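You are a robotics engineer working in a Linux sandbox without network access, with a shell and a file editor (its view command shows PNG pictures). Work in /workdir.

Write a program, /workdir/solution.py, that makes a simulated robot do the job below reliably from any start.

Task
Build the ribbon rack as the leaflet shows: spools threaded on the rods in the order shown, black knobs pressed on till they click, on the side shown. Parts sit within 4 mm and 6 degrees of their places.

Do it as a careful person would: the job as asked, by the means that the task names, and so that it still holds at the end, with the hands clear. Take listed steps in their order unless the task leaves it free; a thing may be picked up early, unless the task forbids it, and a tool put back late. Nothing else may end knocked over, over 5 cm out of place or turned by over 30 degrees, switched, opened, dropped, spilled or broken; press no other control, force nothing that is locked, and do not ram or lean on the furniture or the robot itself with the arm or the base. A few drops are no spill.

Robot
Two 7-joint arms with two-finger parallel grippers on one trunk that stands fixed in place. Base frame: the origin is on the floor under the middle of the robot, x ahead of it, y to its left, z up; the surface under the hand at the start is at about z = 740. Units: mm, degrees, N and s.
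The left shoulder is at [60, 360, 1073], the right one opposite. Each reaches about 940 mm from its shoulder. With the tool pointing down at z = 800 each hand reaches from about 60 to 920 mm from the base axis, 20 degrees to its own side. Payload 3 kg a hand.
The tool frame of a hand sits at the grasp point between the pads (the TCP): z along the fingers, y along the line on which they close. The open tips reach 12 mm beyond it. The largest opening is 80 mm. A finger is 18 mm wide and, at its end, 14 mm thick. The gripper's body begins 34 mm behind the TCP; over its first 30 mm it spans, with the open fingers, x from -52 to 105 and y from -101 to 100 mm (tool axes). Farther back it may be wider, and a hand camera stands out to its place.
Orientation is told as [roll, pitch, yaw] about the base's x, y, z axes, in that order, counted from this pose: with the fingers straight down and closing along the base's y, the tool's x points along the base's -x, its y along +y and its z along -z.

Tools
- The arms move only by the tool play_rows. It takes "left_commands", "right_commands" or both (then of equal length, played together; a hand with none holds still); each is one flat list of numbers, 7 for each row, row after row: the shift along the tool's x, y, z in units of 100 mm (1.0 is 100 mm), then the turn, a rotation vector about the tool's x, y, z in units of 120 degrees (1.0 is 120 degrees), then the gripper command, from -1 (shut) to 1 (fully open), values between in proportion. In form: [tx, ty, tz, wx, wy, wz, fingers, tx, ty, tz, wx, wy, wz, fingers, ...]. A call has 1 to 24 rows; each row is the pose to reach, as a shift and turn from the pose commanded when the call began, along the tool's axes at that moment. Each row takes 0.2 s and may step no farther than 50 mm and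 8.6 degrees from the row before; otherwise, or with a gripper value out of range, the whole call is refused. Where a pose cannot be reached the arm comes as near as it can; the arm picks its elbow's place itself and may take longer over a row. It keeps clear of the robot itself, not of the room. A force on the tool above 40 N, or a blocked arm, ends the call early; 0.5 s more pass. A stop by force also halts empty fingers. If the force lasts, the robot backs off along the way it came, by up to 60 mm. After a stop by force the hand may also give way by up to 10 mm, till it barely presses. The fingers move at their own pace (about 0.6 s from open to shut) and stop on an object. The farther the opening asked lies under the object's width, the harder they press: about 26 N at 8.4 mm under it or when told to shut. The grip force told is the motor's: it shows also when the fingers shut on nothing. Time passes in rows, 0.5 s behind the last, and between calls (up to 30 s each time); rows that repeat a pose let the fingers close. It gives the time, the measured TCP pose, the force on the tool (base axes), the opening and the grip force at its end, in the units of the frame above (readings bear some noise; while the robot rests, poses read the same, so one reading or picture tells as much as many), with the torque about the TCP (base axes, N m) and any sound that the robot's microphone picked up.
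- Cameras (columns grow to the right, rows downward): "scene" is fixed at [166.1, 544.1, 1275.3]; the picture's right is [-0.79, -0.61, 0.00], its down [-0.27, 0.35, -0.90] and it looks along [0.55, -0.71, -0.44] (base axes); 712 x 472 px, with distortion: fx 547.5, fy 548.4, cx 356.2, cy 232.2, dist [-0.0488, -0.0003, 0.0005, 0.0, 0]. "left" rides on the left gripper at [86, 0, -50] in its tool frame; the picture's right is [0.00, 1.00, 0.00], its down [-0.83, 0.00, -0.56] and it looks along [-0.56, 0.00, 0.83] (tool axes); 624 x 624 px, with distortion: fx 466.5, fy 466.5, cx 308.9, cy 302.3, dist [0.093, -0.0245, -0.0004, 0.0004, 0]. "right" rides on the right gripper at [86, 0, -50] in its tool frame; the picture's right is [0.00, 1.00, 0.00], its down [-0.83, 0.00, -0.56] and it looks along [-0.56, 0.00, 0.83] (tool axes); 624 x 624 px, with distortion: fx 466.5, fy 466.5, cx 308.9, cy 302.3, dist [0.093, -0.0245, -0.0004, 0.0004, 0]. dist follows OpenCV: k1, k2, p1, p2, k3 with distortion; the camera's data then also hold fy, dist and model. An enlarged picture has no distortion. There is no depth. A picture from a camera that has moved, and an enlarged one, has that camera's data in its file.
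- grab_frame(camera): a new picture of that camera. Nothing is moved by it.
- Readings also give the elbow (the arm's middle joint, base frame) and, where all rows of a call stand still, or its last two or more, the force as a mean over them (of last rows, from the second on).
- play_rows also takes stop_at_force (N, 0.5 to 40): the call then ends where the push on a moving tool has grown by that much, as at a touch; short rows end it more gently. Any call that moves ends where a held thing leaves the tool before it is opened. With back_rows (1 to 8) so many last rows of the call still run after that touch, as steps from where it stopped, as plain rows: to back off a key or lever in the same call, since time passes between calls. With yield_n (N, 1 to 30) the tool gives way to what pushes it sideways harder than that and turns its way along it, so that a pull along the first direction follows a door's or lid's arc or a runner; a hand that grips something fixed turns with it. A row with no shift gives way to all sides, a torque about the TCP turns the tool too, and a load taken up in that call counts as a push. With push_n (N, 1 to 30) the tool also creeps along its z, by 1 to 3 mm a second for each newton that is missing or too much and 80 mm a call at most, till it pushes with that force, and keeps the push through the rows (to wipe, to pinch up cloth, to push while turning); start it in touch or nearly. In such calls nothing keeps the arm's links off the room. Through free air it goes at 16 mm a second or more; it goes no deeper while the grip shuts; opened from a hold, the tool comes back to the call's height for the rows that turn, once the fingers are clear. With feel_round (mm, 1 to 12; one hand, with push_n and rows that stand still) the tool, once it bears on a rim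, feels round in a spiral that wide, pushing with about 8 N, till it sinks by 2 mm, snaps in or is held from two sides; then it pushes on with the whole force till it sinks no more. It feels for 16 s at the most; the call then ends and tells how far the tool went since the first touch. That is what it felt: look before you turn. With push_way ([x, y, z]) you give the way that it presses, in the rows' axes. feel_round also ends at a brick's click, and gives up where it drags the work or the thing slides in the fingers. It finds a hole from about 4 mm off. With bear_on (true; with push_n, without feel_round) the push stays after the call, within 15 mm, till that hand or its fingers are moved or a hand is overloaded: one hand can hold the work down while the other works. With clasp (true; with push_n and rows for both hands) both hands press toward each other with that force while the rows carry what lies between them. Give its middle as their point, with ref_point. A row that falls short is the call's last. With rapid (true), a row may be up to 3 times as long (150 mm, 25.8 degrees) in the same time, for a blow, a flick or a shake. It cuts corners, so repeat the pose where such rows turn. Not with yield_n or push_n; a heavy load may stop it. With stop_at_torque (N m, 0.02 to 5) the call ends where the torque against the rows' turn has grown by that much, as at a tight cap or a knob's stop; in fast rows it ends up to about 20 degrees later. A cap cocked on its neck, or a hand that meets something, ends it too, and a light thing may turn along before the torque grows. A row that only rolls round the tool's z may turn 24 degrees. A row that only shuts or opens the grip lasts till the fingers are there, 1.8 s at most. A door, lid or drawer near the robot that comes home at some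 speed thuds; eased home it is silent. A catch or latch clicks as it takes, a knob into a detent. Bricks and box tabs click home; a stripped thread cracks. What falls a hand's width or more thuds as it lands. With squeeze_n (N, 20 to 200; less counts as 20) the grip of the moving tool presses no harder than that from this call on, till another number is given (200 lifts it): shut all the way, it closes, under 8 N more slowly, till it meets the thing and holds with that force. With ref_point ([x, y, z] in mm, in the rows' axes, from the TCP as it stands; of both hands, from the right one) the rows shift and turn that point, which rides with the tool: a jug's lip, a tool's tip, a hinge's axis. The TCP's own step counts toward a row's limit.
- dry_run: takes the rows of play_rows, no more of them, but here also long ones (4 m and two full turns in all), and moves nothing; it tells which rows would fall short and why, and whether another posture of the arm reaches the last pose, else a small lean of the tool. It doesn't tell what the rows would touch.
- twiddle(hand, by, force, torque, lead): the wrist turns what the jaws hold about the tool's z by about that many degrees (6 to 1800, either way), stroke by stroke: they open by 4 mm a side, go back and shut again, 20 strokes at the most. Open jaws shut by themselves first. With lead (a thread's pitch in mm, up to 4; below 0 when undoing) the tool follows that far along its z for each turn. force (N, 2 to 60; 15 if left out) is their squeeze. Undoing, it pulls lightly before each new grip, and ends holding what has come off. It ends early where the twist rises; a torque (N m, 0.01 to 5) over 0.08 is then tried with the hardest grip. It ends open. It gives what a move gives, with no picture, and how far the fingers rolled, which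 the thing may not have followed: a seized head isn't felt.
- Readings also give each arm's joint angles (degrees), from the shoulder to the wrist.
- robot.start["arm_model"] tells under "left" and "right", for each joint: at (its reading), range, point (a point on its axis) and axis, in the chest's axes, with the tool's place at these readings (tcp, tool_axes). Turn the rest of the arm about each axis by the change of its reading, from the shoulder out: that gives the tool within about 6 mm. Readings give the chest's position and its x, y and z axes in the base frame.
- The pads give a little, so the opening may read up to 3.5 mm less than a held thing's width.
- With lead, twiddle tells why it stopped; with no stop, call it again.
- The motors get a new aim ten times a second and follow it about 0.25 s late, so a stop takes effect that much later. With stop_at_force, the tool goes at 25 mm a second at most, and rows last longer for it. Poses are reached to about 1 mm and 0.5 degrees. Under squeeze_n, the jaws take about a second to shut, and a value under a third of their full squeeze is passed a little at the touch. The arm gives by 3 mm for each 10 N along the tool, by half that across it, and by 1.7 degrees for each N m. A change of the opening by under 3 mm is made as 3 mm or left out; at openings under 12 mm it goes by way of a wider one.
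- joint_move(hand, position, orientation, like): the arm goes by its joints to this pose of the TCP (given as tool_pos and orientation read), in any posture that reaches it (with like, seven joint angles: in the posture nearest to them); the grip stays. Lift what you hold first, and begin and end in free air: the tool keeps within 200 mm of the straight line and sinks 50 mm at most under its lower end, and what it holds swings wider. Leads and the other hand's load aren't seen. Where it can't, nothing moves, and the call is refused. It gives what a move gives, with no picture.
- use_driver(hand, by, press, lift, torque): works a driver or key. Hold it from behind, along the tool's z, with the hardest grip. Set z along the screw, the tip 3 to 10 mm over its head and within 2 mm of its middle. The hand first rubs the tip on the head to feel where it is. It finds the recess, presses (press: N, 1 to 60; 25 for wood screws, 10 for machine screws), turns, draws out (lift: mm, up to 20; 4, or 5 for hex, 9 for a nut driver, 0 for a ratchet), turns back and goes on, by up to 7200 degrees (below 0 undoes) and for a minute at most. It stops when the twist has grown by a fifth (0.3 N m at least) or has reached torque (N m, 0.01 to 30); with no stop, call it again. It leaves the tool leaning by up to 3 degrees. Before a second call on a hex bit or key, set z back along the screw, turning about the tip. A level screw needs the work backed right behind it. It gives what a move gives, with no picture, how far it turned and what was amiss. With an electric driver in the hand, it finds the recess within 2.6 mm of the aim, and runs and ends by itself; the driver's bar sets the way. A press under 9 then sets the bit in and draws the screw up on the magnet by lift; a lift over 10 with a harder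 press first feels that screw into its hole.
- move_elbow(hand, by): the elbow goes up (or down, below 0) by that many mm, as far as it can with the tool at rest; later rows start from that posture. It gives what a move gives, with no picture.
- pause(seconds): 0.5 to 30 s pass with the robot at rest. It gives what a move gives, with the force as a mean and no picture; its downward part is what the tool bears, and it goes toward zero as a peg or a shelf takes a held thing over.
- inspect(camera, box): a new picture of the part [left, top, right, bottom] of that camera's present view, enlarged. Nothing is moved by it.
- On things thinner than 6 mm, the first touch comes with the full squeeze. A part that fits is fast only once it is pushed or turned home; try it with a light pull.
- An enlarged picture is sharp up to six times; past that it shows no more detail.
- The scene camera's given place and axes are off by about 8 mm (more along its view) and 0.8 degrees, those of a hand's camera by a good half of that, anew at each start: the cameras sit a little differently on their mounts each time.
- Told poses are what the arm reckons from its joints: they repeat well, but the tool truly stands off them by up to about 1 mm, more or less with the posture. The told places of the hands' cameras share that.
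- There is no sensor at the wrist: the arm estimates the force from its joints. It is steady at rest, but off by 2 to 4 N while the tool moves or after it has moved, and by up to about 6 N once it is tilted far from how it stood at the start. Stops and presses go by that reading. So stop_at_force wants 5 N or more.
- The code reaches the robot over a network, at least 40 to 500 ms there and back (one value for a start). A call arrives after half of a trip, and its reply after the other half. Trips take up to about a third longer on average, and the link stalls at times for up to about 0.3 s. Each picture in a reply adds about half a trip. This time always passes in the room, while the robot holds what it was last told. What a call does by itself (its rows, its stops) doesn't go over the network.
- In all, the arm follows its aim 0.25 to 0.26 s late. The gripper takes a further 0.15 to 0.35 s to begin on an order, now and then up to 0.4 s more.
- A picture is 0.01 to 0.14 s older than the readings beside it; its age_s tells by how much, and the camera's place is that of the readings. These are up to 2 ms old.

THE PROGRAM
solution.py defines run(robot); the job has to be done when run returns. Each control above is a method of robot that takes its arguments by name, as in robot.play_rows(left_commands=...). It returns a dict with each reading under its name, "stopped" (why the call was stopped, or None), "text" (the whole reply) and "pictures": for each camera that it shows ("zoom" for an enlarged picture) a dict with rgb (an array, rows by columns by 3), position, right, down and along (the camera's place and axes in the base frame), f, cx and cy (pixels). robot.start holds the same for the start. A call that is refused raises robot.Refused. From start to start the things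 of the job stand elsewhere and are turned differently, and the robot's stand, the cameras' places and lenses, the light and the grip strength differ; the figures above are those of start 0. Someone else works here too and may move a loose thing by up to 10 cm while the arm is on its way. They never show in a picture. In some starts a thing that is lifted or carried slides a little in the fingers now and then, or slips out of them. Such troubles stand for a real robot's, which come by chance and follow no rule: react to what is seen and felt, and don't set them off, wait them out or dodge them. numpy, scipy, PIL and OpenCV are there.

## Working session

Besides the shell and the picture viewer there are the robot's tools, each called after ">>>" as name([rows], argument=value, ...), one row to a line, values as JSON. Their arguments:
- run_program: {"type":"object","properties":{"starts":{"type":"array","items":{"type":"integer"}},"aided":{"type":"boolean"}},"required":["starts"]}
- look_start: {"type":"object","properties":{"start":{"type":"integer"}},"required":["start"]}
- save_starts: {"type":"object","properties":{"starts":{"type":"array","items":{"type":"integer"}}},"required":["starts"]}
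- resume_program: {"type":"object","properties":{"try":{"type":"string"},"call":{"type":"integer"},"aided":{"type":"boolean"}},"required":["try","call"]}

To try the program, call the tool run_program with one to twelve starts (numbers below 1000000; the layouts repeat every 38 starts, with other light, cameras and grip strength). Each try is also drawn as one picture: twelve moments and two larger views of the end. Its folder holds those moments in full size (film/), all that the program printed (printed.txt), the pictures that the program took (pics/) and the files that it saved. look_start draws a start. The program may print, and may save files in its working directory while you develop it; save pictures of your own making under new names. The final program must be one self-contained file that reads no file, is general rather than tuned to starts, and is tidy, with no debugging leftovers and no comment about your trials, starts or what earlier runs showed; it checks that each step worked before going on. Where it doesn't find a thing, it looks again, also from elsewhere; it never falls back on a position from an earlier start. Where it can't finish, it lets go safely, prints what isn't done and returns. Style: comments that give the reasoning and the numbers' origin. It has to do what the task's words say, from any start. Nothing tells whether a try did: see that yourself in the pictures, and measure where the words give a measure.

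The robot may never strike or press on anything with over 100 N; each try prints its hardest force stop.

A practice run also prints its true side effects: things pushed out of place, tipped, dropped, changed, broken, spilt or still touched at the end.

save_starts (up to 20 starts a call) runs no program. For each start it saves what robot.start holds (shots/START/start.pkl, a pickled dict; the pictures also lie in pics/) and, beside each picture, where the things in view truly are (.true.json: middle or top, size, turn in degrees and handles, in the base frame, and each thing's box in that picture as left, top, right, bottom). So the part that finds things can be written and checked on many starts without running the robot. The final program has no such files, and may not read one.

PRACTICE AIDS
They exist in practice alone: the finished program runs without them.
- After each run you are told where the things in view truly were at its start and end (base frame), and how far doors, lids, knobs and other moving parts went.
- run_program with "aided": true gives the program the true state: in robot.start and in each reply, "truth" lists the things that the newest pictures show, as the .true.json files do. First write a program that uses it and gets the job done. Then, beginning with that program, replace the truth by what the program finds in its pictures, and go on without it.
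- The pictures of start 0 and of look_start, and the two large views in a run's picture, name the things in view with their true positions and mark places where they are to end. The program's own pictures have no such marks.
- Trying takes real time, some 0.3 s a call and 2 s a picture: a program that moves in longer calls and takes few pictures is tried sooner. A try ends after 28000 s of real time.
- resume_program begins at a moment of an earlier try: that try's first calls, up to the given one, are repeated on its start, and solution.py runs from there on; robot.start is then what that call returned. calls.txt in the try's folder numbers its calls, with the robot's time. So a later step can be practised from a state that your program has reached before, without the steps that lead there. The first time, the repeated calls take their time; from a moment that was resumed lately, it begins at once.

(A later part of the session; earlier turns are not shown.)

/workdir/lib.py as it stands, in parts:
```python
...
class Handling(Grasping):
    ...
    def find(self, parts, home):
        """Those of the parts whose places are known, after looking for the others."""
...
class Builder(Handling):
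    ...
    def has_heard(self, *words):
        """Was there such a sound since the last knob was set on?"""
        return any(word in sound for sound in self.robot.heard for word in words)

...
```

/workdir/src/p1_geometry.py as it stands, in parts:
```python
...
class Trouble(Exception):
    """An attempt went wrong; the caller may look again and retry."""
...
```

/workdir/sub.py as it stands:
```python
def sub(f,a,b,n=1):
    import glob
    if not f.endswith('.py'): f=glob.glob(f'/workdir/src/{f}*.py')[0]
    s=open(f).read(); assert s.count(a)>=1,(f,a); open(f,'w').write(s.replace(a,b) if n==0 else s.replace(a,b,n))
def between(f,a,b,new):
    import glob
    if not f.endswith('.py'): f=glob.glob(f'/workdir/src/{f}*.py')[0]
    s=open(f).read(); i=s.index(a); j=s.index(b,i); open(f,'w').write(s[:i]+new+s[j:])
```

```bash
cd /workdir && cat src/p1_geometry.py | head -75; cat src/p5_ways.py
```

```text
"""Builds the ribbon rack of the leaflet with two arms and their hand cameras.

The leaflet's steps: 1 the base, 2 two sides into its slots, 3 two cross rails
into the sides' seats, 4 the upper rod, 5 the lower rod.  Each rod is threaded
where it stands in its holder, closed with a black knob, and laid in the notches
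with the knob on the right, seen from the rack's low end.

Every step goes the same way: find the part by fitting its edges to a picture,
choose a grip that the arm can make at both ends of the way without touching
anything, look at how the part lies in the fingers, set it in by feel, and look
at the result.  Units are mm, degrees and N; a pose is a 4 x 4 matrix.
"""
import functools
import itertools
from collections import namedtuple
from dataclasses import dataclass, replace

import cv2
import numpy as np
from scipy.sparse.csgraph import dijkstra
from scipy.spatial import ConvexHull
from scipy.spatial.transform import Rotation


class Trouble(Exception):
    """An attempt went wrong; the caller may look again and retry."""


# --------------------------------------------------------------------------
# Poses and convex solids
# --------------------------------------------------------------------------

X_AXIS, Z_AXIS = np.eye(3)[[0, 2]]
FINGERS_DOWN = np.diag([-1.0, 1.0, -1.0, 1.0])      # the tool at orientation [0, 0, 0]


def unit(v):
    return v / (np.linalg.norm(v, axis=-1, keepdims=True) + 1e-12)


def shift(x=0.0, y=0.0, z=0.0):
    T = np.eye(4)
    T[:3, 3] = x, y, z
    return T


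def axis_rotation(axis, angle):
    """Rotation matrices about the x, y or z axis (0, 1, 2), for one angle or many (radians)."""
    i, j = (axis + 1) % 3, (axis + 2) % 3
    R = np.zeros(np.shape(angle) + (3, 3))
    R[..., axis, axis] = 1
    R[..., i, i] = R[..., j, j] = np.cos(angle)
    R[..., j, i] = np.sin(angle)
    R[..., i, j] = -R[..., j, i]
    return R


def pose(R, p=(0, 0, 0)):
    T = shift(*p)
    T[:3, :3] = R
    return T


def turn(axis, degrees):
    return pose(axis_rotation('xyz'.index(axis), np.radians(degrees)))


def twist(six):
    """The pose made of a shift and a rotation vector in degrees."""
    return pose(Rotation.from_rotvec(six[3:6], degrees=True).as_matrix(), six[:3])


def untwist(T):
    return np.r_[T[:3, 3], Rotation.from_matrix(T[:3, :3]).as_rotvec(degrees=True)]

# --------------------------------------------------------------------------
# Ways through the room
# --------------------------------------------------------------------------

# Roughly how far the hand travels per degree of each joint.
JOINT_LEVERS = np.array([14, 14, 10, 10, 6, 6, 3])
TRAVEL_GAP = 18.0      # the gap kept on the way, where the way's ends have that much


def camera_pose(target, distance, yaw, slant):
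    """The tool's pose that has the camera look at the target, slant degrees off straight down."""
    T = hand_pose((0, 0, 0), yaw, slant - 34.2)
    return shift(*(target - carry(T @ CAMERA, (0, 0, distance)))) @ T


def is_free(spare, start, goal):
    """Is there room to spare all along the way on which the joints turn evenly?"""
    length, done = np.abs(goal - start) @ JOINT_LEVERS, 0.0
    while done < length:
        room = spare(start + (goal - start) * done / length)
        if room < 0:
            return False
        done += room + 10
    return True


def shortest_way(stops, passable):
    """The way from stop 0 to stop 1, or None.  Only stretches that it would use are checked."""
    lengths = np.abs(np.array(stops)[:, None] - stops) @ JOINT_LEVERS + 150
    while True:
        before = dijkstra(lengths, indices=1, return_predecessors=True)[1]
        if before[0] < 0:
            return None
        way = [0]
        while way[-1] != 1:
            way.append(before[way[-1]])
        blocked = next((ends for ends in zip(way, way[1:]) if not passable(*sorted(ends))), None)
        if blocked is None:
            return [stops[i] for i in way[1:]]
        lengths[blocked] = lengths[blocked[::-1]] = np.inf


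class Ways:
    """Knows what stands where, and takes the arms past it."""

    def __init__(self, robot):
        self.robot = Link(robot)
        self.arms = left, right = Arm(self.robot, 'left'), Arm(self.robot, 'right')
        left.partner, right.partner = right, left
        self.parts = []
        # Till the mat is seen, keep clear of the room wherever the robot may stand in it.
        self.furniture = [Thing(kind, flat_pose(725, y, MAT_Z, 0))
                          for y in (-150, 70) for kind in ('room', 'unseen')]
        self.bad_ground = []      # where a part that fell would be hard to get back
        self.lane = []            # points that lead between those places
        self.random = np.random.default_rng(0)

    def things(self, *but):
        """All that stands or lies in the room."""
        return [thing for thing in self.furniture + self.parts
                if thing not in but and thing.carrier not in self.arms]

    def obstacles(self, arm):
        other = arm.partner
        return self.things() + other.hand + ([other.held] if other.held else [])

    def arm_gap(self, arm, joints, things, other_joints):
        """The arm's gap to the things, to the trunk and to the other arm in that posture."""
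        centres, radii = arm.balls(joints)
        its_centres, its_radii = arm.partner.balls(other_joints)
        between = np.linalg.norm(centres[:, None] - its_centres, axis=2)
        between -= radii[:, None] + its_radii
        links, hand = slice(0, -HAND_BALLS), slice(-HAND_BALLS, None)
        between[hand, hand] = np.inf      # balls are too coarse for two hands that meet
        return min(clearance(centres[links], radii[links], things), between.min(),
                   (centres[hand, 0] - radii[hand]).min() - TRUNK_FRONT)

    def gap_at(self, arm, joints, things):
        """The gap around the arm, its hand and what that holds."""
        tool = arm.links(joints)[0]
        gap = min(self.arm_gap(arm, joints, things, arm.partner.joints),
                  hand_clearance(tool, arm.gap, things))
        if arm.held:
            gap = min(gap, clearance(carry(tool @ arm.held.place, SKINS[arm.held.kind]), 0, things))
        return gap

    def route(self, arm, goal, zones, rounds):
        """Postures that lead to the goal without the hand passing over the zones, or None.

        It tries the direct way, then ways over the top, then some rounds of random detours.
        """
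        things, start = self.obstacles(arm), arm.joints

        def gaps(joints):
            tcp = arm.links(joints)[0][None, :3, 3]
            return np.array([self.gap_at(arm, joints, things)]
                            + [clearance(tcp, 0, [zone], 100) for zone in zones])

        least = np.minimum([TRAVEL_GAP] + [0] * len(zones), np.minimum(gaps(start), gaps(goal)) - 3)

        def spare(joints):
            return (gaps(joints) - least).min()

        def lifts(joints):
            tool, high = arm.links(joints)[0], max(arm.links(q)[0][2, 3] for q in (start, goal))
            poses = [shift(-back, aside * arm.outward, up) @ tool for back, aside, up in (
                (0, 0, 60), (30, 0, 130), (60, 0, 200), (120, 0, 120), (140, 0, 250), (0, 130, 40))]
            poses += [pose(tool[:3, :3], (*point[:2], high + up))
                      for point in (self.lane if zones else ()) for up in (0, 45)]
            return [q for q in (arm.follow(joints, T) for T in poses) if q is not None]

        if is_free(spare, start, goal):
            return [goal]
        stops, more = [start, goal], lifts(start) + lifts(goal) + lifts((start + goal) / 2)
        passable = functools.cache(lambda i, j: is_free(spare, stops[i], stops[j]))
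        for _ in range(rounds + 1):
            stops += [q for q in more if arm.within_limits(q) and spare(q) > 0]
            way = shortest_way(stops, passable)
            if way:
                return way
            mixes = self.random.dirichlet([0.6, 0.6, 0.4], 12) @ [start, goal, arm.parked]
            more = mixes + self.random.normal(0, 12, mixes.shape)
        return None

    def travel(self, arm, goal):
        """Take the arm to a posture; with a part in the hand, over good ground if that can be."""
        way = (arm.held and self.route(arm, goal, self.bad_ground, 0)
               or self.route(arm, goal, [], 16))
        if not way:
            raise Trouble(f'no free way for the {arm.side} arm')
        for stop in way:
            start = arm.joints
            # In short stretches joint_move has no cause to leave the way that was checked.
            count = int(np.abs(stop - start) @ JOINT_LEVERS / 1500) + 1
            for k in range(1, count + 1):
                joints = start + (stop - start) * k / count
                if np.abs(joints - arm.joints).max() > 0.5 and not arm.swing(joints):
                    self.creep(arm, joints)

    def creep(self, arm, goal):
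        """Trace a way by straight rows; joint_move refuses some ends near the edge of reach."""
        start, things = arm.joints, self.obstacles(arm)
        count = int(np.abs(goal - start) @ JOINT_LEVERS / 250) + 1
        for k in range(1, count + 1):
            tool = arm.links(start + (goal - start) * k / count)[0]
            joints = arm.follow(arm.joints, tool)
            if joints is None or self.gap_at(arm, joints, things) < 2:
                raise Trouble(f'the {arm.side} arm finds no way on')
            arm.glide(tool, step=25)

    def get_clear(self, arm):
        """Draw the hand back, or lift what it holds, if it is close to something."""
        things = self.obstacles(arm)
        best, way = min(self.gap_at(arm, arm.joints, things), 12), None
        for length in (15, 30, 50, 75):
            lifted, drawn = raised(arm.tool, length), arm.tool @ shift(z=-length)
            for goal in [lifted] if arm.held else [drawn, lifted]:
                joints = arm.follow(arm.joints, goal)
                gap = -np.inf if joints is None else min(self.gap_at(arm, joints, things), 12)
                if gap > best:
                    best, way = gap, goal
        if way is not None:
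            arm.play(way, step=15, stop_at_force=20)

    def free_posture(self, arm, tool):
        """A posture for this pose that touches nothing and is near the present one, or None."""
        things = self.obstacles(arm)
        for joints in arm.choices(tool, arm.joints):
            if self.gap_at(arm, joints, things) > 10:
                return joints
        return None

    def go_to(self, arm, poses):
        """Go to the first of these poses that can be reached.  Tells whether there was one."""
        if not arm.partner.held:
            self.park(arm.partner)
        for tool in poses:
            joints = self.free_posture(arm, tool)
            if joints is not None:
                self.travel(arm, joints)
                return True
        return False

    def park(self, arm):
        if np.abs(arm.joints - arm.parked).max() > 10:
            self.travel(arm, arm.parked)
```

```bash
cd /workdir && grep -n -A14 "^TIP" runs/055_start115/log.txt | cut -c1-190; grep -n -B2 -A9 "^TIP" runs/051_start28/log.txt | cut -c1-170; cat show.py
```

```text
795:TIP 7 y 1.0
796-  rows left [578.2  78.8 893.5] err [-0.   0.2  0.3 -0.   0.  -0.1] F [-1.7 -0.7 -2.8] gap 55.0 [ 12  26   8 112  41  57  52]  
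797-  view v082 call 322 seen-aim [0.06 0.49 0.05] [0.06 0.17 0.03]
798-   hold loaded rod support 0.88 moved [-0.74  0.74  1.13 -0.    0.97  0.36]
799-  swing left [567.4  33.4 886. ] err [ 0.4  0.   0.2  0.1 -0.1 -0.1] gap 55.0 [ 43  26 -16 112  38  52  78] dq 1.5 t 716.2 
800-  swing left [558.  -32.5 944.9] err [-0.2  0.  -0.3 -0.2  0.1 -0.2] gap 55.0 [ 77  27 -44 111  37  48 104] dq 0.5 t 718.4 
801-  swing left [668.9  -8.8 911.6] err [ 0.8  0.5 -0.1 -0.   0.1  0.2] gap 54.6 [ 83  52 -58 101  55  36  99] dq 0.8 t 720.2 
802-  swing left [732.8 -32.6 945.2] err [ 0.4 -0.3 -0.6 -0.1  0.1 -0.1] gap 54.6 [ 87  73 -69  92  68  21  96] dq 3.2 t 721.9 
803-  view v083 call 327 seen-aim [-0.48 -0.21  0.1 ] [-0.06  0.17  0.1 ]
804-   hold loaded rod support 0.89 moved [ 1.55  0.42 -0.51 -0.   -1.46 -0.02]
805-   confirm base support 0.72 share 0.04 True moved [-0.8  0.7 -0.  -0.1 -0.  -0.4] at [707.3 -30.  758. ]
806-  rows left [732.6 -31.5 916.1] err [-0.1 -0.4  0.2 -0.1  0.1 -0.1] F [-1.2 -1.3 -0.1] gap 54.6 [ 85  73 -64  92  71  16  92] {'stop_at_force': 7} 
807-  view v084 call 329 seen-aim [-0.2  -0.15  0.11] [-0.06  0.11  0.11]
808-   hold loaded rod support 0.82 moved [ 0.18  0.22  0.81 -0.    0.61 -0.16]
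809-   confirm base support 0.79 share 0.05 True moved [-0.1 -0.  -0.1 -0.1 -0.   0.3] at [707.2 -30.  757.9]
--
1048:TIP 7 y 1.0
1049-  rows left [ 577.1 -142.1  894.2] err [ 0.5 -0.1 -0.2  0.   0.2 -0.2] F [-0.2  0.2 -1.5] gap 55.0 [ 51  41   0  88 -47  55 -69]  
1050-  view v120 call 477 seen-aim [0.26 0.11 0.45] [ 0.01 -0.24  0.26]
1051-   hold loaded rod support 0.46 moved [ 3.68  0.31 -1.78 -0.    2.85  1.82]
1052-   hold loaded rod support 0.17 moved [-43.8    0.13  -1.33  -0.    -0.26  -0.05]
1053-   hold loaded rod support 1.0 moved [-25.75  -0.55   4.13   0.     4.57   1.97]
1054-   hold loaded rod support 0.75 moved [-25.82  -0.39   6.69   0.     6.26   1.81]
1055-   hold loaded rod support 0.41 moved [-3.31 -0.05 -0.57  0.    5.48  1.83]
1056-   hold loaded rod support 0.4 moved [ 9.55  0.39  3.46  0.   13.8   1.64]
1057-   hold loaded rod support 0.27 moved [ 2.12  0.38  0.79 -0.    2.34  0.72]
1058-   hold loaded rod support 0.24 moved [16.41 -1.52 -3.85 -0.    8.76 -3.09]
1059-  swing left [669.4 -58.4 920.5] err [ 0.3  0.2  0.1 -0.2 -0.1 -0.1] gap 55.0 [  29   36    9   97  -57   35 -186] dq 2.1 t 1054.6 
1060-  view v121 call 479 seen-aim [-0.25 -0.67  0.2 ] [0.02 0.22 0.23]
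1061-   hold loaded rod support 0.88 moved [ 0.53 -0.13 -0.26 -0.    0.07 -2.34]
1062-   confirm base support 0.64 share 0.17 True moved [-0.6  0.  -1.2 -0.2  0.2  0.1] at [708.1 -30.3 756.8]
774-  rows left [609.5  11.7 841.4] err [ 0.3 -0.2  0.1  0.2 -0.   0.1] F [-1.8  0.4  0.4] gap 71.7 [ 64  56 -15  91 -75  85 -35] {'stop_at_force': 10.0} 
775-  fingers left 0 -> 54.7 grip 41.8 F [-1.8  0.4  0.4] 
776:TIP 7 y 1.0
777-  rows left [609.6  11.5 904.9] err [ 0.5  0.  -0.6  0.1 -0.1  0.1] F [-1.1  0.2 -0.2] gap 54.7 [ 42  30  -2 105 -48  53 -63]  
778-  view v082 call 308 seen-aim [-0.33  0.13  0.68] [-0.02  0.22  0.01]
779-   hold loaded rod support 0.74 moved [-0.35  0.38  0.5  -0.01  1.24 -0.12]
780-  swing left [590.6 -98.7 944.5] err [ 0.1  0.1 -0.1  0.  -0.  -0.2] gap 54.7 [  44   30    4  100  -57   48 -115] dq 1.4 t 604.6 
781-  swing left [ 768.4 -106.7  944.9] err [-0.4 -0.3 -0.4 -0.3  0.  -0. ] gap 54.7 [  32   51    4   70  -64   34 -187] dq 1.9 t 607.1 
782-  view v083 call 311 seen-aim [-0.44 -0.13  0.31] [-0.03  0.39 -0.1 ]
783-   hold loaded rod support 0.62 moved [-0.17  0.98  0.55 -0.02 -0.45 -0.78]
784-   confirm base support 0.69 share 0.09 True moved [-0.4  1.2 -0.9 -0.1  0.1  0.1] at [742.6 -94.3 757.1]
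785-  rows left [ 768.1 -107.5  915.7] err [ 0.2  0.3 -0.1  0.  -0.2 -0.2] F [-2.5  0.5 -0.4] gap 54.7 [  33   54    3   70  -66   31 -184] {'stop_at_force': 7} 
--
1011-  rows left [ 610.8 -208.6  841.2] err [-0.1  0.3  0.3  0.1 -0.1 -0. ] F [-2.1  2.3  0.3] gap 71.7 [ 74  71 -25  67 -81  67 -44] {'stop_at_force': 10.0} 
1012-  fingers left 0 -> 54.4 grip 41.3 F [-2.1  2.3  0.3] 
1013:TIP 7 y 1.0
1014-  rows left [ 610.5 -208.3  905. ] err [ 0.5 -0.1 -0.5 -0.1 -0.1  0.3] F [-0.7  0.5 -2.8] gap 54.4 [ 52  49   0  74 -47  50 -85]  
1015-  view v119 call 451 seen-aim [0.15 0.36 0.9 ] [ 0.07  0.04 -0.25]
1016-   hold loaded rod support 0.73 moved [-0.42  1.63  3.06 -0.    1.99  0.31]
1017-  swing left [ 703.2 -107.5  921.7] err [-0.5  0.2  0.1  0.1  0.1 -0.3] gap 54.4 [  38   44    1   85  -71   32 -172] dq 1.3 t 893.0 
1018-  view v120 call 453 seen-aim [-0.3   0.01  0.13] [-0.3   0.01  0.2 ]
1019-   hold loaded rod support 0.54 moved [ 0.36 -0.35 -0.92  0.01 -1.4  -0.27]
1020-   confirm base support 0.51 share 0.07 False moved [ 0.2 -0.3 -0.2 -0.1 -0.  -0.1] at [743.2 -95.8 757.8]
1021-  rows left [ 703.2 -109.   891.5] err [-0.   0.  -0.4 -0.  -0.1  0.2] F [-1.1  2.1 -0.6] gap 54.4 [  38   46    0   84  -74   30 -170] {'stop_at_force': 7} 
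1022-  view v121 call 455 seen-aim [-0.21 -0.15  0.1 ] [ 0.22  0.1  -0.07]
import sys; sys.path.insert(0,'/workdir')
import lib; from lib import *
from PIL import Image
def im(f,box=None,size=416):
    v=load_view(f); x=Image.fromarray(np.uint8(np.clip(v.raw['rgb'],0,255)))
    return (x.crop(box) if box else x).resize((size,size))
fs=sys.argv[2:]
n=len(fs); out=Image.new('RGB',(416*min(n,3),416*((n+2)//3)))
for i,f in enumerate(fs): out.paste(im('runs/'+f+'.pkl'),(416*(i%3),416*(i//3)))
out.save(sys.argv[1])
```

```bash
cd /workdir && cp -r src src_bak10 && python3 - <<'E'
from sub import sub
sub('p7', '''    """Across a spool near the middle; held by an end, a loaded rod droops out of the pads.

    The pads just fit on one spool.  Were they on two, one that slid would wrench the knob off.
    """''', '''    """Across the spools near the middle; held by an end, a loaded rod droops out of the pads.

    The pads lie on two spools, whose holes together keep the rod from tilting.
    """''')
sub('p7', 'for cost, z in ((0, 82), (3, 102), (3, 62))', 'for cost, z in ((0, 92), (0.3, 72), (2.5, 112), (2.5, 52))')
sub('p8', '''        home = carrier.at @ place
        parts = self.find(''', '''        self.check_knobs()
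        home = carrier.at @ place
        parts = self.find(''')
sub('p8', '''        if self.has_heard('pop'):
            raise Trouble('a knob has come off its rod')
''', '''        self.check_knobs()
''')
sub('p8', '''    def height_left(self''', '''    def check_knobs(self):
        """A rod that loses its knob spills its spools, which no retry would mend."""
        if self.has_heard('pop'):
            raise RuntimeError('a knob has come off its rod')

    def height_left(self''')
E
diff -r src_bak10 src; cat t6.py; cat build.py
```

```text
diff -r src_bak10/p7_handling.py src/p7_handling.py
101c101
<     """Across a spool near the middle; held by an end, a loaded rod droops out of the pads.
---
>     """Across the spools near the middle; held by an end, a loaded rod droops out of the pads.
103c103
<     The pads just fit on one spool.  Were they on two, one that slid would wrench the knob off.
---
>     The pads lie on two spools, whose holes together keep the rod from tilting.
107c107
<             for cost, z in ((0, 82), (3, 102), (3, 62))
---
>             for cost, z in ((0, 92), (0.3, 72), (2.5, 112), (2.5, 52))
diff -r src_bak10/p8_steps.py src/p8_steps.py
31a32
>         self.check_knobs()
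40,41c41
<         if self.has_heard('pop'):
<             raise Trouble('a knob has come off its rod')
---
>         self.check_knobs()
48a49,53
> 
>     def check_knobs(self):
>         """A rod that loses its knob spills its spools, which no retry would mend."""
>         if self.has_heard('pop'):
>             raise RuntimeError('a knob has come off its rod')
import sys, glob, time, os; from lib import *
import lib
lib.log = lambda *a: None
old = sorted([Grip(cost + abs(abs(lean) - 90) / 20 + (lean > 0) + depth / 4 + (opening < 70), hand_pose((0, 0, z), 90, lean) @ shift(z=-depth), opening, 56)
            for cost, z in ((0, 92), (0.3, 72), (2.5, 112), (2.5, 52)) for lean in (-90, -75, -60, -105, 90, 75, 105) for depth in (1, 5) for opening in (72, 65)], key=lambda g: g.cost)
for d in sorted(glob.glob('runs/05[01]_start*')):
    out = d[5:]
    for st, k, which in ((13, 0, 'upper'), (21, 1, 'lower')):
        f = f'{d}/state_{st}.pkl'
        if not os.path.exists(f): continue
        w = restore(Builder, None, f); rod = w.rods[k]
        if rod.kind != 'loaded rod': continue
        places = [((up - 12) / 8, w.base.at @ shift(-forward, 0, up) @ ROD_PLACES[which]) for forward, up in ROD_RELEASES]
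        pl = w.placing(rod, places, 75)
        c = w.best_grip(rod, pl)
        out += f' | {which} {c.cost:.1f} ' + (f'{c.arm.side} {c.grip.tool[:3,3].round()} {c.grip.tool[2,2]:.2f} o{c.grip.opening}' if c.arm else '')
    olds = [l.split()[5] for l in open(d + '/log.txt') if l.startswith('pick loaded')]
    print(out, 'old', olds, flush=True)
import sys,glob,re
mode=sys.argv[1] if len(sys.argv)>1 else 'dev'
src=''.join(open(f).read() for f in sorted(glob.glob('/workdir/src/p*.py')))
dev=src+'\n'+open('/workdir/src/dev.py').read()
open('/workdir/lib.py','w').write(dev)
if mode=='final':
    out=''.join(l for l in src.splitlines(True) if not l.rstrip().endswith('#DBG')).rstrip()+'\n'
elif mode=='lib': sys.exit()
else: out=dev+''.join('\n'+open(f).read() for f in sys.argv[2:])
open('/workdir/solution.py','w').write(out)
```

```bash
cd /workdir && cat src/p6_stock.py | grep -v '#DBG'
```

```text
# --------------------------------------------------------------------------
# Keeping track of the parts
# --------------------------------------------------------------------------

GROUND = ('mat', 'bench')
# A label's colour over that of the card around it, which takes the light and the cast out.
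LABELS = {'red': (0.88, 0.27, 0.36), 'orange': (1.07, 0.74, 0.47), 'yellow': (1.10, 1.14, 0.65),
          'green': (0.36, 0.83, 0.56), 'teal': (0.30, 0.93, 1.19), 'blue': (0.28, 0.46, 1.21),
          'purple': (0.52, 0.31, 1.09), 'pink': (1.11, 0.87, 1.35), 'white': (1.16, 1.34, 1.77),
          'black': (0.20, 0.22, 0.28)}
# How far from where it was seen a part may be taken up again, as x, y, z and turns about them.
# Spools and knobs may lean over the mat's edge.
SPREADS = {'base': (4, 4, 0.7, 0.2, 0.2, 2), 'rail': (9, 4, 1, 1, 1, 2),
           'spool': (4, 4, 2, 6, 6, 0.01), 'knob': (3, 3, 3, 4, 12, 0.01),
           'side': (2, 2, 1, 1, 0.3, 0.5), 'rod': (2, 2, 1, 1.5, 1.5, 0.01),
           'loaded rod': (3, 3, 3, 2, 2, 0.01), 'layout': (4, 4, 4, 0.4, 0.4, 1)}
# The share of edges borne out: a part in plain view has over 0.8, a look-alike up to 0.7.
SURE, LIKELY = 0.78, 0.55
FALLEN = 0.62      # for several views together, which never agree quite as well
# How a fallen part may lie, as (step of yaw, pitches, rolls): level, or else leaning.
ATTITUDES = {'side': [(5, [0], [0, 90, -90]), (6, [0, 10, -10], range(-105, 106, 15))],
             'rail': [(4, [0], [0, 90]), (5, range(8, 65, 8), [0, 90])],
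             'spool': [(15, [0, 90], [0]), (20, range(15, 76, 15), [0])],
             'knob': [(15, [0, 90, 180], [0]), (20, [50, 70, 115, 135], [0])],
             'loaded rod': [(5, [0, 90], [0]), (5, range(50, 83, 8), [0])]}


def label_colour(view, spool):
    """The name of the colour on the face that the view shows."""
    face = 10 * np.sign(carry(inv(spool.at), view.pose[:3, 3])[2])
    points = [carry(spool.at, ring(radius, face, 48)) for radius in (17, 25.4)]
    shown = view.shows(points[0]) & view.shows(points[1])
    if not shown.any():
        return None
    label, card = (view.colour(p[shown]) + 5 for p in points)
    # A bright picture clips, so colours are only compared up to 245.
    return min(LABELS, key=lambda name: np.linalg.norm(
        np.log(np.minimum(label, 245) / np.minimum(card * LABELS[name], 245))))


def looks_right(edges, least):
    """Are the edges there, and has the thing the colour that it should?"""
    view, thing = edges.view, edges.thing
    if edges.support < least:
        return False
    if thing.name in LABELS:
        return label_colour(view, thing) == thing.name
    if thing.kind == 'knob':
        shade = view.colours(edges.pixels[None] * 0.7 + edges.pixels.mean(0) * 0.3)[0]
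        return np.median(shade, 0).max() < 0.6 * np.median(view.image)
    if thing.kind == 'rail':
        # Wooden; and if its outline leaves doubt, it must not run on like a strip of the bench.
        def along(*xs):
            return carry(thing.at, [(x, 0, 10) for x in xs]) + (0, 0, 6)

        red, _, blue = view.colour(along(*range(-70, 71, 10)))
        steps = [np.log((view.colour(along(72 * end)) + 10) / (view.colour(along(94 * end)) + 10))
                 for end in (1, -1) if view.shows(along(72 * end, 94 * end)).all()]
        ends = edges.support > 0.86 or all(np.linalg.norm(step) > 0.15 for step in steps)
        return red > 1.05 * blue and ends
    return True


def joint_support(matches):
    """The share of a thing's edges that several views bear out; nothing if they show few."""
    counts = np.array([len(edges.points) for edges in matches])
    if sum(edges.share for edges in matches) < 0.3 * len(matches):
        return 0.0
    return counts @ [edges.support for edges in matches] / counts.sum()


class Stock(Ways):
    """Finds the parts and keeps their places up to date."""

    def __init__(self, robot):
        super().__init__(robot)
        self.mat = self.base = None
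        self.rods = []
        # The parts whose places are not known.
        self.astray = ([Thing('spool', None, colour) for colour in LABELS]
                       + [Thing(kind, None) for kind in ('rail', 'rail', 'knob', 'knob')])

    def named(self, name):
        return [part for part in self.parts + self.astray if part.name == name]

    def lose(self, part):
        part.join(None)
        self.parts.remove(part)
        self.astray.append(part)

    def regain(self, part, at):
        part.at = at
        self.astray.remove(part)
        self.parts.append(part)

    def in_the_way(self):
        """What may hide something from a camera."""
        return self.parts + [thing for thing in self.furniture if thing.kind in ('stand', 'holder')]

    def level_at(self, point):
        """The height of the mat, or of the bench beside it."""
        x, y, _ = carry(inv(self.mat.at), point)
        return MAT_Z if MAT_X[0] < x < MAT_X[1] and MAT_Y[0] < y < MAT_Y[1] else BENCH_Z

    def levelled(self, part):
        """The nearest pose in which the part would rest on the mat, the bench or the base."""
        up, foot = part.at[2, :3], part.middle
        if part.kind in BOARDS or abs(up[2]) > 0.7:
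            level_up = up * (np.abs(up) == np.abs(up).max())
        else:
            level_up = np.r_[unit(up[:2]), 0]
            if part.kind == 'knob':      # it lies on its head; the mat's edge may prop its flange
                foot, flange = carry(part.at, [(0, 0, 10), (0, 0, KNOB_LENGTH)])
                level_up[2] = 0.3 * (self.level_at(flange) > self.level_at(foot))
        R = part.at[:3, :3] @ Rotation.align_vectors([up], [level_up])[0].as_matrix()
        T = pose(R, part.middle) @ shift(*-middle_of(part.kind))
        levels = [self.level_at(foot)]
        if clearance(np.array([(*foot[:2], MAT_Z + 9)]), 0, [self.base]) < 0:
            levels = [MAT_Z + BASE_TOP] + [MAT_Z + SLOT_FLOOR] * (part.kind == 'side')
        return raised(T, min(levels - carry(T, SKINS[part.kind])[:, 2].min(), key=abs))

    def rest(self, edges):
        """One view tells height poorly, so a loose part that nearly lies level is taken to."""
        part = edges.thing
        if part.kind in ('base', 'rod') or part.carrier or part.witnesses:
            return edges
        twin = Thing(part.kind, self.levelled(part))
        if not part.is_at(twin.at, 6, 12 if part.kind == 'knob' else 5):
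            return edges
        spins_unseen = part.kind not in BOARDS and abs(twin.at[2, 2]) > 0.7
        rested = fit(twin, edges.view, [other for other in self.in_the_way() if other is not part],
                     (3, 3, 0.1, 0.1, 0.1, 0.01 if spins_unseen else 3), shift(*twin.middle))
        if rested.support < edges.support - 0.2:
            return edges
        part.at, rested.thing = twin.at, part
        return rested

    def spot(self, view, kind):
        """Level parts of this kind that the view shows and that are not known, as matched edges."""
        known = self.in_the_way()
        if kind == 'spool':
            guesses = [[T] for T in Plan(view, MAT_Z + 20).likely_places(kind, 10, [0], 12)]
        elif kind == 'knob':
            guesses = []
            for spot in Plan(view, MAT_Z + 10, known).dark_spots():
                x, y, _ = carry(inv(self.mat.at), spot)
                if BENCH_FRONT - 10 < x < MAT_X[1] and abs(y) < MAT_Y[1] + 30 and len(guesses) < 8:
                    p = [*spot[:2], self.level_at(spot)]
                    # A spot lies nearer to a lying knob's head than to its flange.
                    lying = [Thing(kind, resting(kind, p, yaw) @ shift(z=4))
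                             for yaw in range(0, 360, 30)]
                    guesses.append([self.levelled(knob) for knob in lying]
                                   + [shift(*p), raised(shift(*p), KNOB_LENGTH) @ turn('x', 180)])
        else:
            plan = Plan(view, MAT_Z + 20, known)
            guesses = [[T] for T in plan.likely_places(kind, 20, np.arange(-90, 90, 2.5), 6)]
        found = []
        for poses in guesses:
            if self.is_taken(Thing(kind, poses[0]), found):
                continue
            fits = [fit(Thing(kind, T), view, known, SPREADS[kind]) for T in poses]
            edges = self.rest(max(fits, key=lambda edges: edges.support))
            if kind == 'rail' and edges.support > LIKELY:
                edges = self.slide_along(edges, known)
            if edges.share > 0.6 and looks_right(edges, SURE):
                found += [] if self.is_taken(edges.thing, found) else [edges]
        return sorted(found, key=lambda edges: -edges.support)

    def is_taken(self, thing, found=()):
        """Would the thing lie in another, or off the bench?"""
        others = self.in_the_way() + [edges.thing for edges in found]
        x, y, _ = carry(inv(self.mat.at), thing.middle)
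        return (not (BENCH_FRONT - 15 < x < 190 and abs(y) < 560)
                or clearance(thing.middle[None], 0, others) < 3)

    def slide_along(self, edges, others):
        """A rail's long edges also fit where it has slid along them, so try other places too."""
        rail, best = edges.thing, edges
        for x in sorted(range(-108, 109, 9), key=abs) if edges.support < 0.93 else ():
            twin = Thing('rail', rail.at @ shift(x))
            found = fit(twin, edges.view, [other for other in others if other is not rail],
                        (3, 0.7, 0.3, 0.2, 0.1, 0.5), twin.at)
            if found.support > best.support + 0.06 and found.share > 0.7 * edges.share:
                best = found
        rail.at, best.thing = best.thing.at, rail
        return best

    def confirm(self, part, view, spread=None):
        """Refit a part: True if it is there, False if it is gone, None if the view cannot tell."""
        before = part.at
        edges = self.rest(fit_views(part, [view] + part.witnesses, self.in_the_way(),
                                    SPREADS[part.kind] if spread is None else spread)[0])
        if part.kind == 'rail' and not part.carrier and not part.witnesses:
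            edges = self.slide_along(edges, self.in_the_way())
        there = looks_right(edges, LIKELY)
        if not there or len(edges.points) < 30:
            part.at = before
            return False if edges.share > 0.6 else None
        return True

    def take_stock(self, view, *but):
        """Strike off the small parts that are gone from their places, and add those that show."""
        for part in self.things(*but):
            if part.kind in SMALL_PARTS and not part.carrier:
                in_view = Edges(view, part, self.in_the_way()).share > 0.8
                if in_view and self.confirm(part, view) is False:
                    self.lose(part)
        for kind in SMALL_PARTS:
            if any(part.kind == kind for part in self.astray):
                for edges in self.spot(view, kind):
                    name = label_colour(view, edges.thing) if kind == 'spool' else kind
                    for part in [part for part in self.astray if part.name == name][:1]:
                        self.regain(part, edges.thing.at)

    # ---- the first look round

    def find_mat(self, view):
        """Place the mat by its edges, holders and stands, and with it the room."""
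        places = Plan(view, MAT_Z + 6).likely_places('layout', 6, np.arange(-5, 5.5, 1), 4)
        fits = [fit(Thing('layout', T), view, [], SPREADS['layout']) for T in places]
        best = max(fits, key=lambda edges: edges.support * min(edges.share, 0.4), default=None)
        if best is None or best.support < 0.5 or best.share < 0.25:
            return False
        self.lay_out(flat_pose(*best.thing.at[:2, 3], MAT_Z, heading(best.thing.at[:3, 0])))
        return True

    def lay_out(self, M):
        """Set down all that goes with the mat's pose."""
        self.mat = Thing('mat', M)
        self.furniture = ([self.mat] + [Thing(kind, M) for kind in ('bench', 'room', 'cloths')]
                          + [Thing('stand', M @ shift(y=y)) for y in STANDS]
                          + [Thing('holder', M @ shift(x, y)) for x, y in HOLDERS])
        self.base = Thing('base', M @ shift(x=-20))
        self.rods = [Thing('rod', M @ shift(x, y)) for x, y in HOLDERS]
        self.parts = [self.base, *self.rods] + [Thing('side', M @ shift(y=y)) for y in STANDS]
        self.bad_ground = [Thing('before the mat', M), Thing('over the rack', self.base.at)]
        self.bad_ground[1].join(self.base)
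        self.lane = carry(M, [(-200, y, 0) for y in (-140, 0, 140)])
        for arm in self.arms:
            arm.parked = arm.posture_over(M[1, 3] + 420 * arm.outward)

    def find_base(self, view, ahead):
        """Find the base, with what is built on it; of its two like ends, take that lying ahead."""
        base, before, found = self.base, self.base.at, []
        others = [thing for thing in self.in_the_way() if base not in (thing, thing.carrier)]
        plan = Plan(view, MAT_Z + BASE_TOP, others)
        for base.at in plan.likely_places('base', BASE_TOP, ahead + np.arange(-90, 90, 2.5), 6):
            edges = fit(base, view, self.in_the_way(), SPREADS['base'])
            if edges.share > 0.25 and edges.support > 0.65:
                found.append((edges.support, base.at))
        base.at = max(found, key=lambda pair: pair[0], default=(0, before))[1]
        return bool(found)

    def calibrate(self, arm, views):
        """Find how the camera sits on the hand: each spool must lie at one place in all views."""
        spools, matches = [], []
        for view in views:
            for edges in self.spot(view, 'spool'):
                name = edges.thing.name = label_colour(view, edges.thing)
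                same = [spool for spool in spools if spool.name == name
                        and np.linalg.norm(spool.middle - edges.thing.middle) < 25]
                spools += [] if same else [edges.thing]
                # Keep the matched points where they are on the spool as it was first seen.
                edges.thing = (same or [edges.thing])[0]
                matches.append(edges)
        for _ in range(2):
            guesses = []
            for spool in spools:
                if angle_between(spool.at[:3, 2], Z_AXIS) < 3:
                    spool.at = shift(*spool.middle[:2], MAT_Z + SPOOL_HEIGHT / 2)
                    guesses.append(Guess(spool, (9, 9, 0.5, 0.3, 0.3, 0.01)))
                else:
                    guesses.append(Guess(spool, (9, 9, 5, 5, 5, 0.01)))
            adjust(guesses, matches, arm)
            # A spool that was moved between two views does not fit, and is left out.
            matches = [edges for edges in matches if np.median(np.abs(edges.misses)) < 1]
        return len(matches) - len({edges.thing for edges in matches}) >= 4

    def overviews(self, arms):
        """Pictures of the middle of the mat, and of each arm's own half from several sides."""
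        for arm, (x, y, distance, yaw, slant) in itertools.product(arms, (
                (-135, 20, 390, 0, 20), (-80, 270, 350, 0, 24), (-70, 270, 330, -50, 30),
                (-70, 270, 320, 60, 30), (-100, 280, 230, 20, 20))):
            targets = carry(self.mat.at, [(x - back, y * arm.outward, 0) for back in (0, 30, 60)])
            poses = [camera_pose(target, distance, yaw * arm.outward, slant) for target in targets]
            if not arm.held and self.go_to(arm, poses):
                yield arm.look()

    def first_look(self):
        """Find the mat, set up both cameras and take stock."""
        left, right = self.arms
        for arm, x, y in ((left, 640, -40), (right, 640, -40), (left, 660, 60), (right, 660, -140)):
            if self.go_to(arm, [camera_pose(np.array([x, y, MAT_Z]), 410, 0, 20)]):
                if self.find_mat(arm.look()):
                    break
        else:
            raise Trouble('the mat with the kit is nowhere to be seen')
        views = {}
        for arm in (arm, arm.partner):
            views[arm] = list(self.overviews([arm]))
            if not self.calibrate(arm, views[arm]):
                raise Trouble(f'the {arm.side} camera sees too few spools to be set up')
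        self.find_mat(views[arm][0])
        # The rack is built with its tall end to the back or, on a crosswise base, to the right.
        if not any(self.find_base(view, -45) for view in views[left] + views[right]):
            raise Trouble('the base is nowhere to be seen')
        for pair in itertools.zip_longest(views[left], views[right]):
            for view in filter(None, pair):
                self.take_stock(view)

    # ---- parts that have fallen or were moved

    def nearest_arms(self, point):
        return sorted(self.arms, key=lambda arm: np.linalg.norm(arm.tool[:3, 3] - point))

    def views_of(self, point, distance, yaws, slants=(45, 35)):
        """Pictures of a point from aslant, along those of these headings that an arm manages."""
        for arm, yaw in itertools.product(self.nearest_arms(point), yaws):
            poses = [camera_pose(point, distance, yaw, slant) for slant in slants]
            if not arm.held and self.go_to(arm, poses):
                yield arm.look()

    def guesses(self, part, views, centre):
        """Lists of poses that a fallen part may have, those that are cheapest to find first."""
        yield list(part.haunts.values())
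        ground = [thing for thing in self.things() if thing.kind != 'room']
        # It may also have slid under something that stands out from the rack or a rod.
        reliefs = [Relief(centre, things)
                   for things in (ground, [thing for thing in ground if not thing.carrier])]
        for step, pitches, rolls in ATTITUDES[part.kind]:
            attitudes = [turn('z', yaw) @ turn('y', pitch) @ turn('x', roll) for yaw, pitch, roll
                         in itertools.product(range(0, 360, step), pitches, rolls)]
            for relief in reliefs:
                yield [T for view in views
                       for T in relief.likely_poses(view, part.kind, attitudes, 6)]

    def refine(self, part, views, at):
        """Fit a twin of the part to the views, starting from this pose."""
        twin = Thing(part.kind, at, part.name)
        for spread in ((4, 4, 4, 5, 5, 4), (1.5, 1.5, 1.5, 1.5, 1.5, 1.5)):
            matches = fit_views(twin, views, self.in_the_way(), spread)
        return matches

    def right_way_round(self, part, views, matches):
        """A rail differs from its upturned self only by the notches, a rod by its knob's colour."""
        at = matches[0].thing.at
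        upturned = at @ shift(*2 * middle_of(part.kind)) @ turn('x', 180)
        if part.kind == 'rail':
            return max(matches, self.refine(part, views, upturned), key=joint_support)
        if part.kind == 'loaded rod':
            head, knob = (sum(view.colour(carry(T, ring(5, 7))).sum() for view in views)
                          for T in (at, upturned))
            matches[0].thing.at = at if knob < head else upturned
        return matches

    def could_rest(self, thing):
        """Does it lie free, and touch other things on all sides of its middle?"""
        skin, things = thing.skin[::2], self.things()
        gaps = np.min([solid.distance(carry(inv(other.at), skin))
                       for other in things for solid in other.solids], 0)
        reach = (skin[gaps < 5] - thing.middle) @ ring(1, 0, 8).T
        return not self.is_taken(thing) and (reach > -8).any(0).all()

    def hunt(self, part, centre):
        """Look from three sides for a part that may lie anyhow near this point."""
        centre = np.array([*centre[:2], MAT_Z + 20])
        views = list(itertools.islice(
            self.views_of(centre, 310, (0, 65, -65, 35, -35, 100, -100), (30, 20, 40)), 3))
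        for view in views:
            self.take_stock(view)
        if part not in self.astray or len(views) < 2:
            return
        for count, poses in enumerate(self.guesses(part, views, centre)):
            fits = [self.refine(part, views, T) for T in poses]
            for matches in sorted(fits, key=joint_support, reverse=True):
                twin = matches[0].thing
                if joint_support(matches) < FALLEN:
                    break
                if (any(looks_right(edges, LIKELY) for edges in matches)
                        and (count == 0 or self.could_rest(twin))):
                    self.regain(part, self.right_way_round(part, views, matches)[0].thing.at)
                    part.witnesses = [] if part.is_at(self.levelled(part), 3, 3) else views
                    return

    def seek(self, part):
        """Find a part that is astray: where it was last, else anywhere on the mat."""
        if part.at is not None:
            self.hunt(part, part.middle)
        views = self.overviews(self.arms)
        while part in self.astray and part.kind in SMALL_PARTS and (view := next(views, None)):
            self.take_stock(view)
        tiles = carry(self.mat.at, box((-170, -10), (-290, -100, 100, 290), (0,)))
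        if part.at is not None:
            tiles = sorted(tiles, key=lambda centre: np.linalg.norm(centre - part.middle))
        for centre in tiles:
            if part in self.astray:
                self.hunt(part, centre)
```

```bash
cd /workdir && python build.py final && python -m py_compile solution.py && wc -l solution.py && grep -nE "DBG|log\(|pickle|open\(|truth|checkpoint" solution.py | grep -v "np.log" ; awk 'length>100' solution.py | wc -l; timeout 500 python t6.py 2>&1 | cut -c1-170 | head -26; cp solution.py final_A.py
```

```text
2729 solution.py
0
050_start13 old []
050_start16 | upper 4.2 left [ 0.  1. 92.] -0.00 o72 | lower 7.6 left [ 0.  1. 92.] -0.00 o72 old ['4.2', '7.6']
050_start19 | upper 4.2 right [ 0.  1. 92.] -0.00 o72 | lower 7.6 right [ 0.  1. 92.] -0.00 o72 old ['4.2', '7.6']
050_start20 | upper 4.3 right [ 0.  1. 92.] -0.00 o72 | lower 7.8 right [ 0.  1. 92.] -0.00 o72 old ['4.3', '7.8']
050_start22 | upper 4.2 left [ 0.  1. 92.] -0.00 o72 | lower 7.7 right [ 0.  1. 92.] -0.00 o72 old ['4.2', '7.7']
050_start23 | upper 4.2 left [ 0.  1. 92.] -0.00 o72 | lower 7.7 left [ 0.  1. 92.] -0.00 o72 old ['4.2', '7.7']
050_start24 | upper 4.3 left [ 0.  1. 92.] -0.00 o72 | lower 7.8 right [ 0.  1. 92.] -0.00 o72 old ['4.3', '7.8']
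050_start25 | upper 4.1 left [ 0.  1. 92.] -0.00 o72 old ['4.1']
050_start26 | upper 3.9 left [ 0.  1. 92.] -0.00 o72 | lower 7.3 left [ 0.  1. 92.] -0.00 o72 old ['3.9', '7.3']
050_start27 | upper 4.1 right [ 0.  1. 92.] -0.00 o72 | lower 7.7 right [ 0.  1. 92.] -0.00 o72 old ['4.1', '7.7']
050_start30 | upper 4.2 left [ 0.  1. 92.] -0.00 o72 | lower 7.8 left [ 0.  1. 92.] -0.00 o72 old ['4.2', '3.0', '7.8']
050_start35 | upper 4.2 left [ 0.  1. 92.] -0.00 o72 | lower 7.7 right [ 0.  1. 92.] -0.00 o72 old ['4.2', '7.7']
051_start0 | upper 4.1 left [ 0.  1. 92.] -0.00 o72 | lower 7.7 left [ 0.  1. 92.] -0.00 o72 old ['4.1', '7.7']
051_start13 | upper 4.2 right [ 0.  1. 92.] -0.00 o72 old ['4.2']
```

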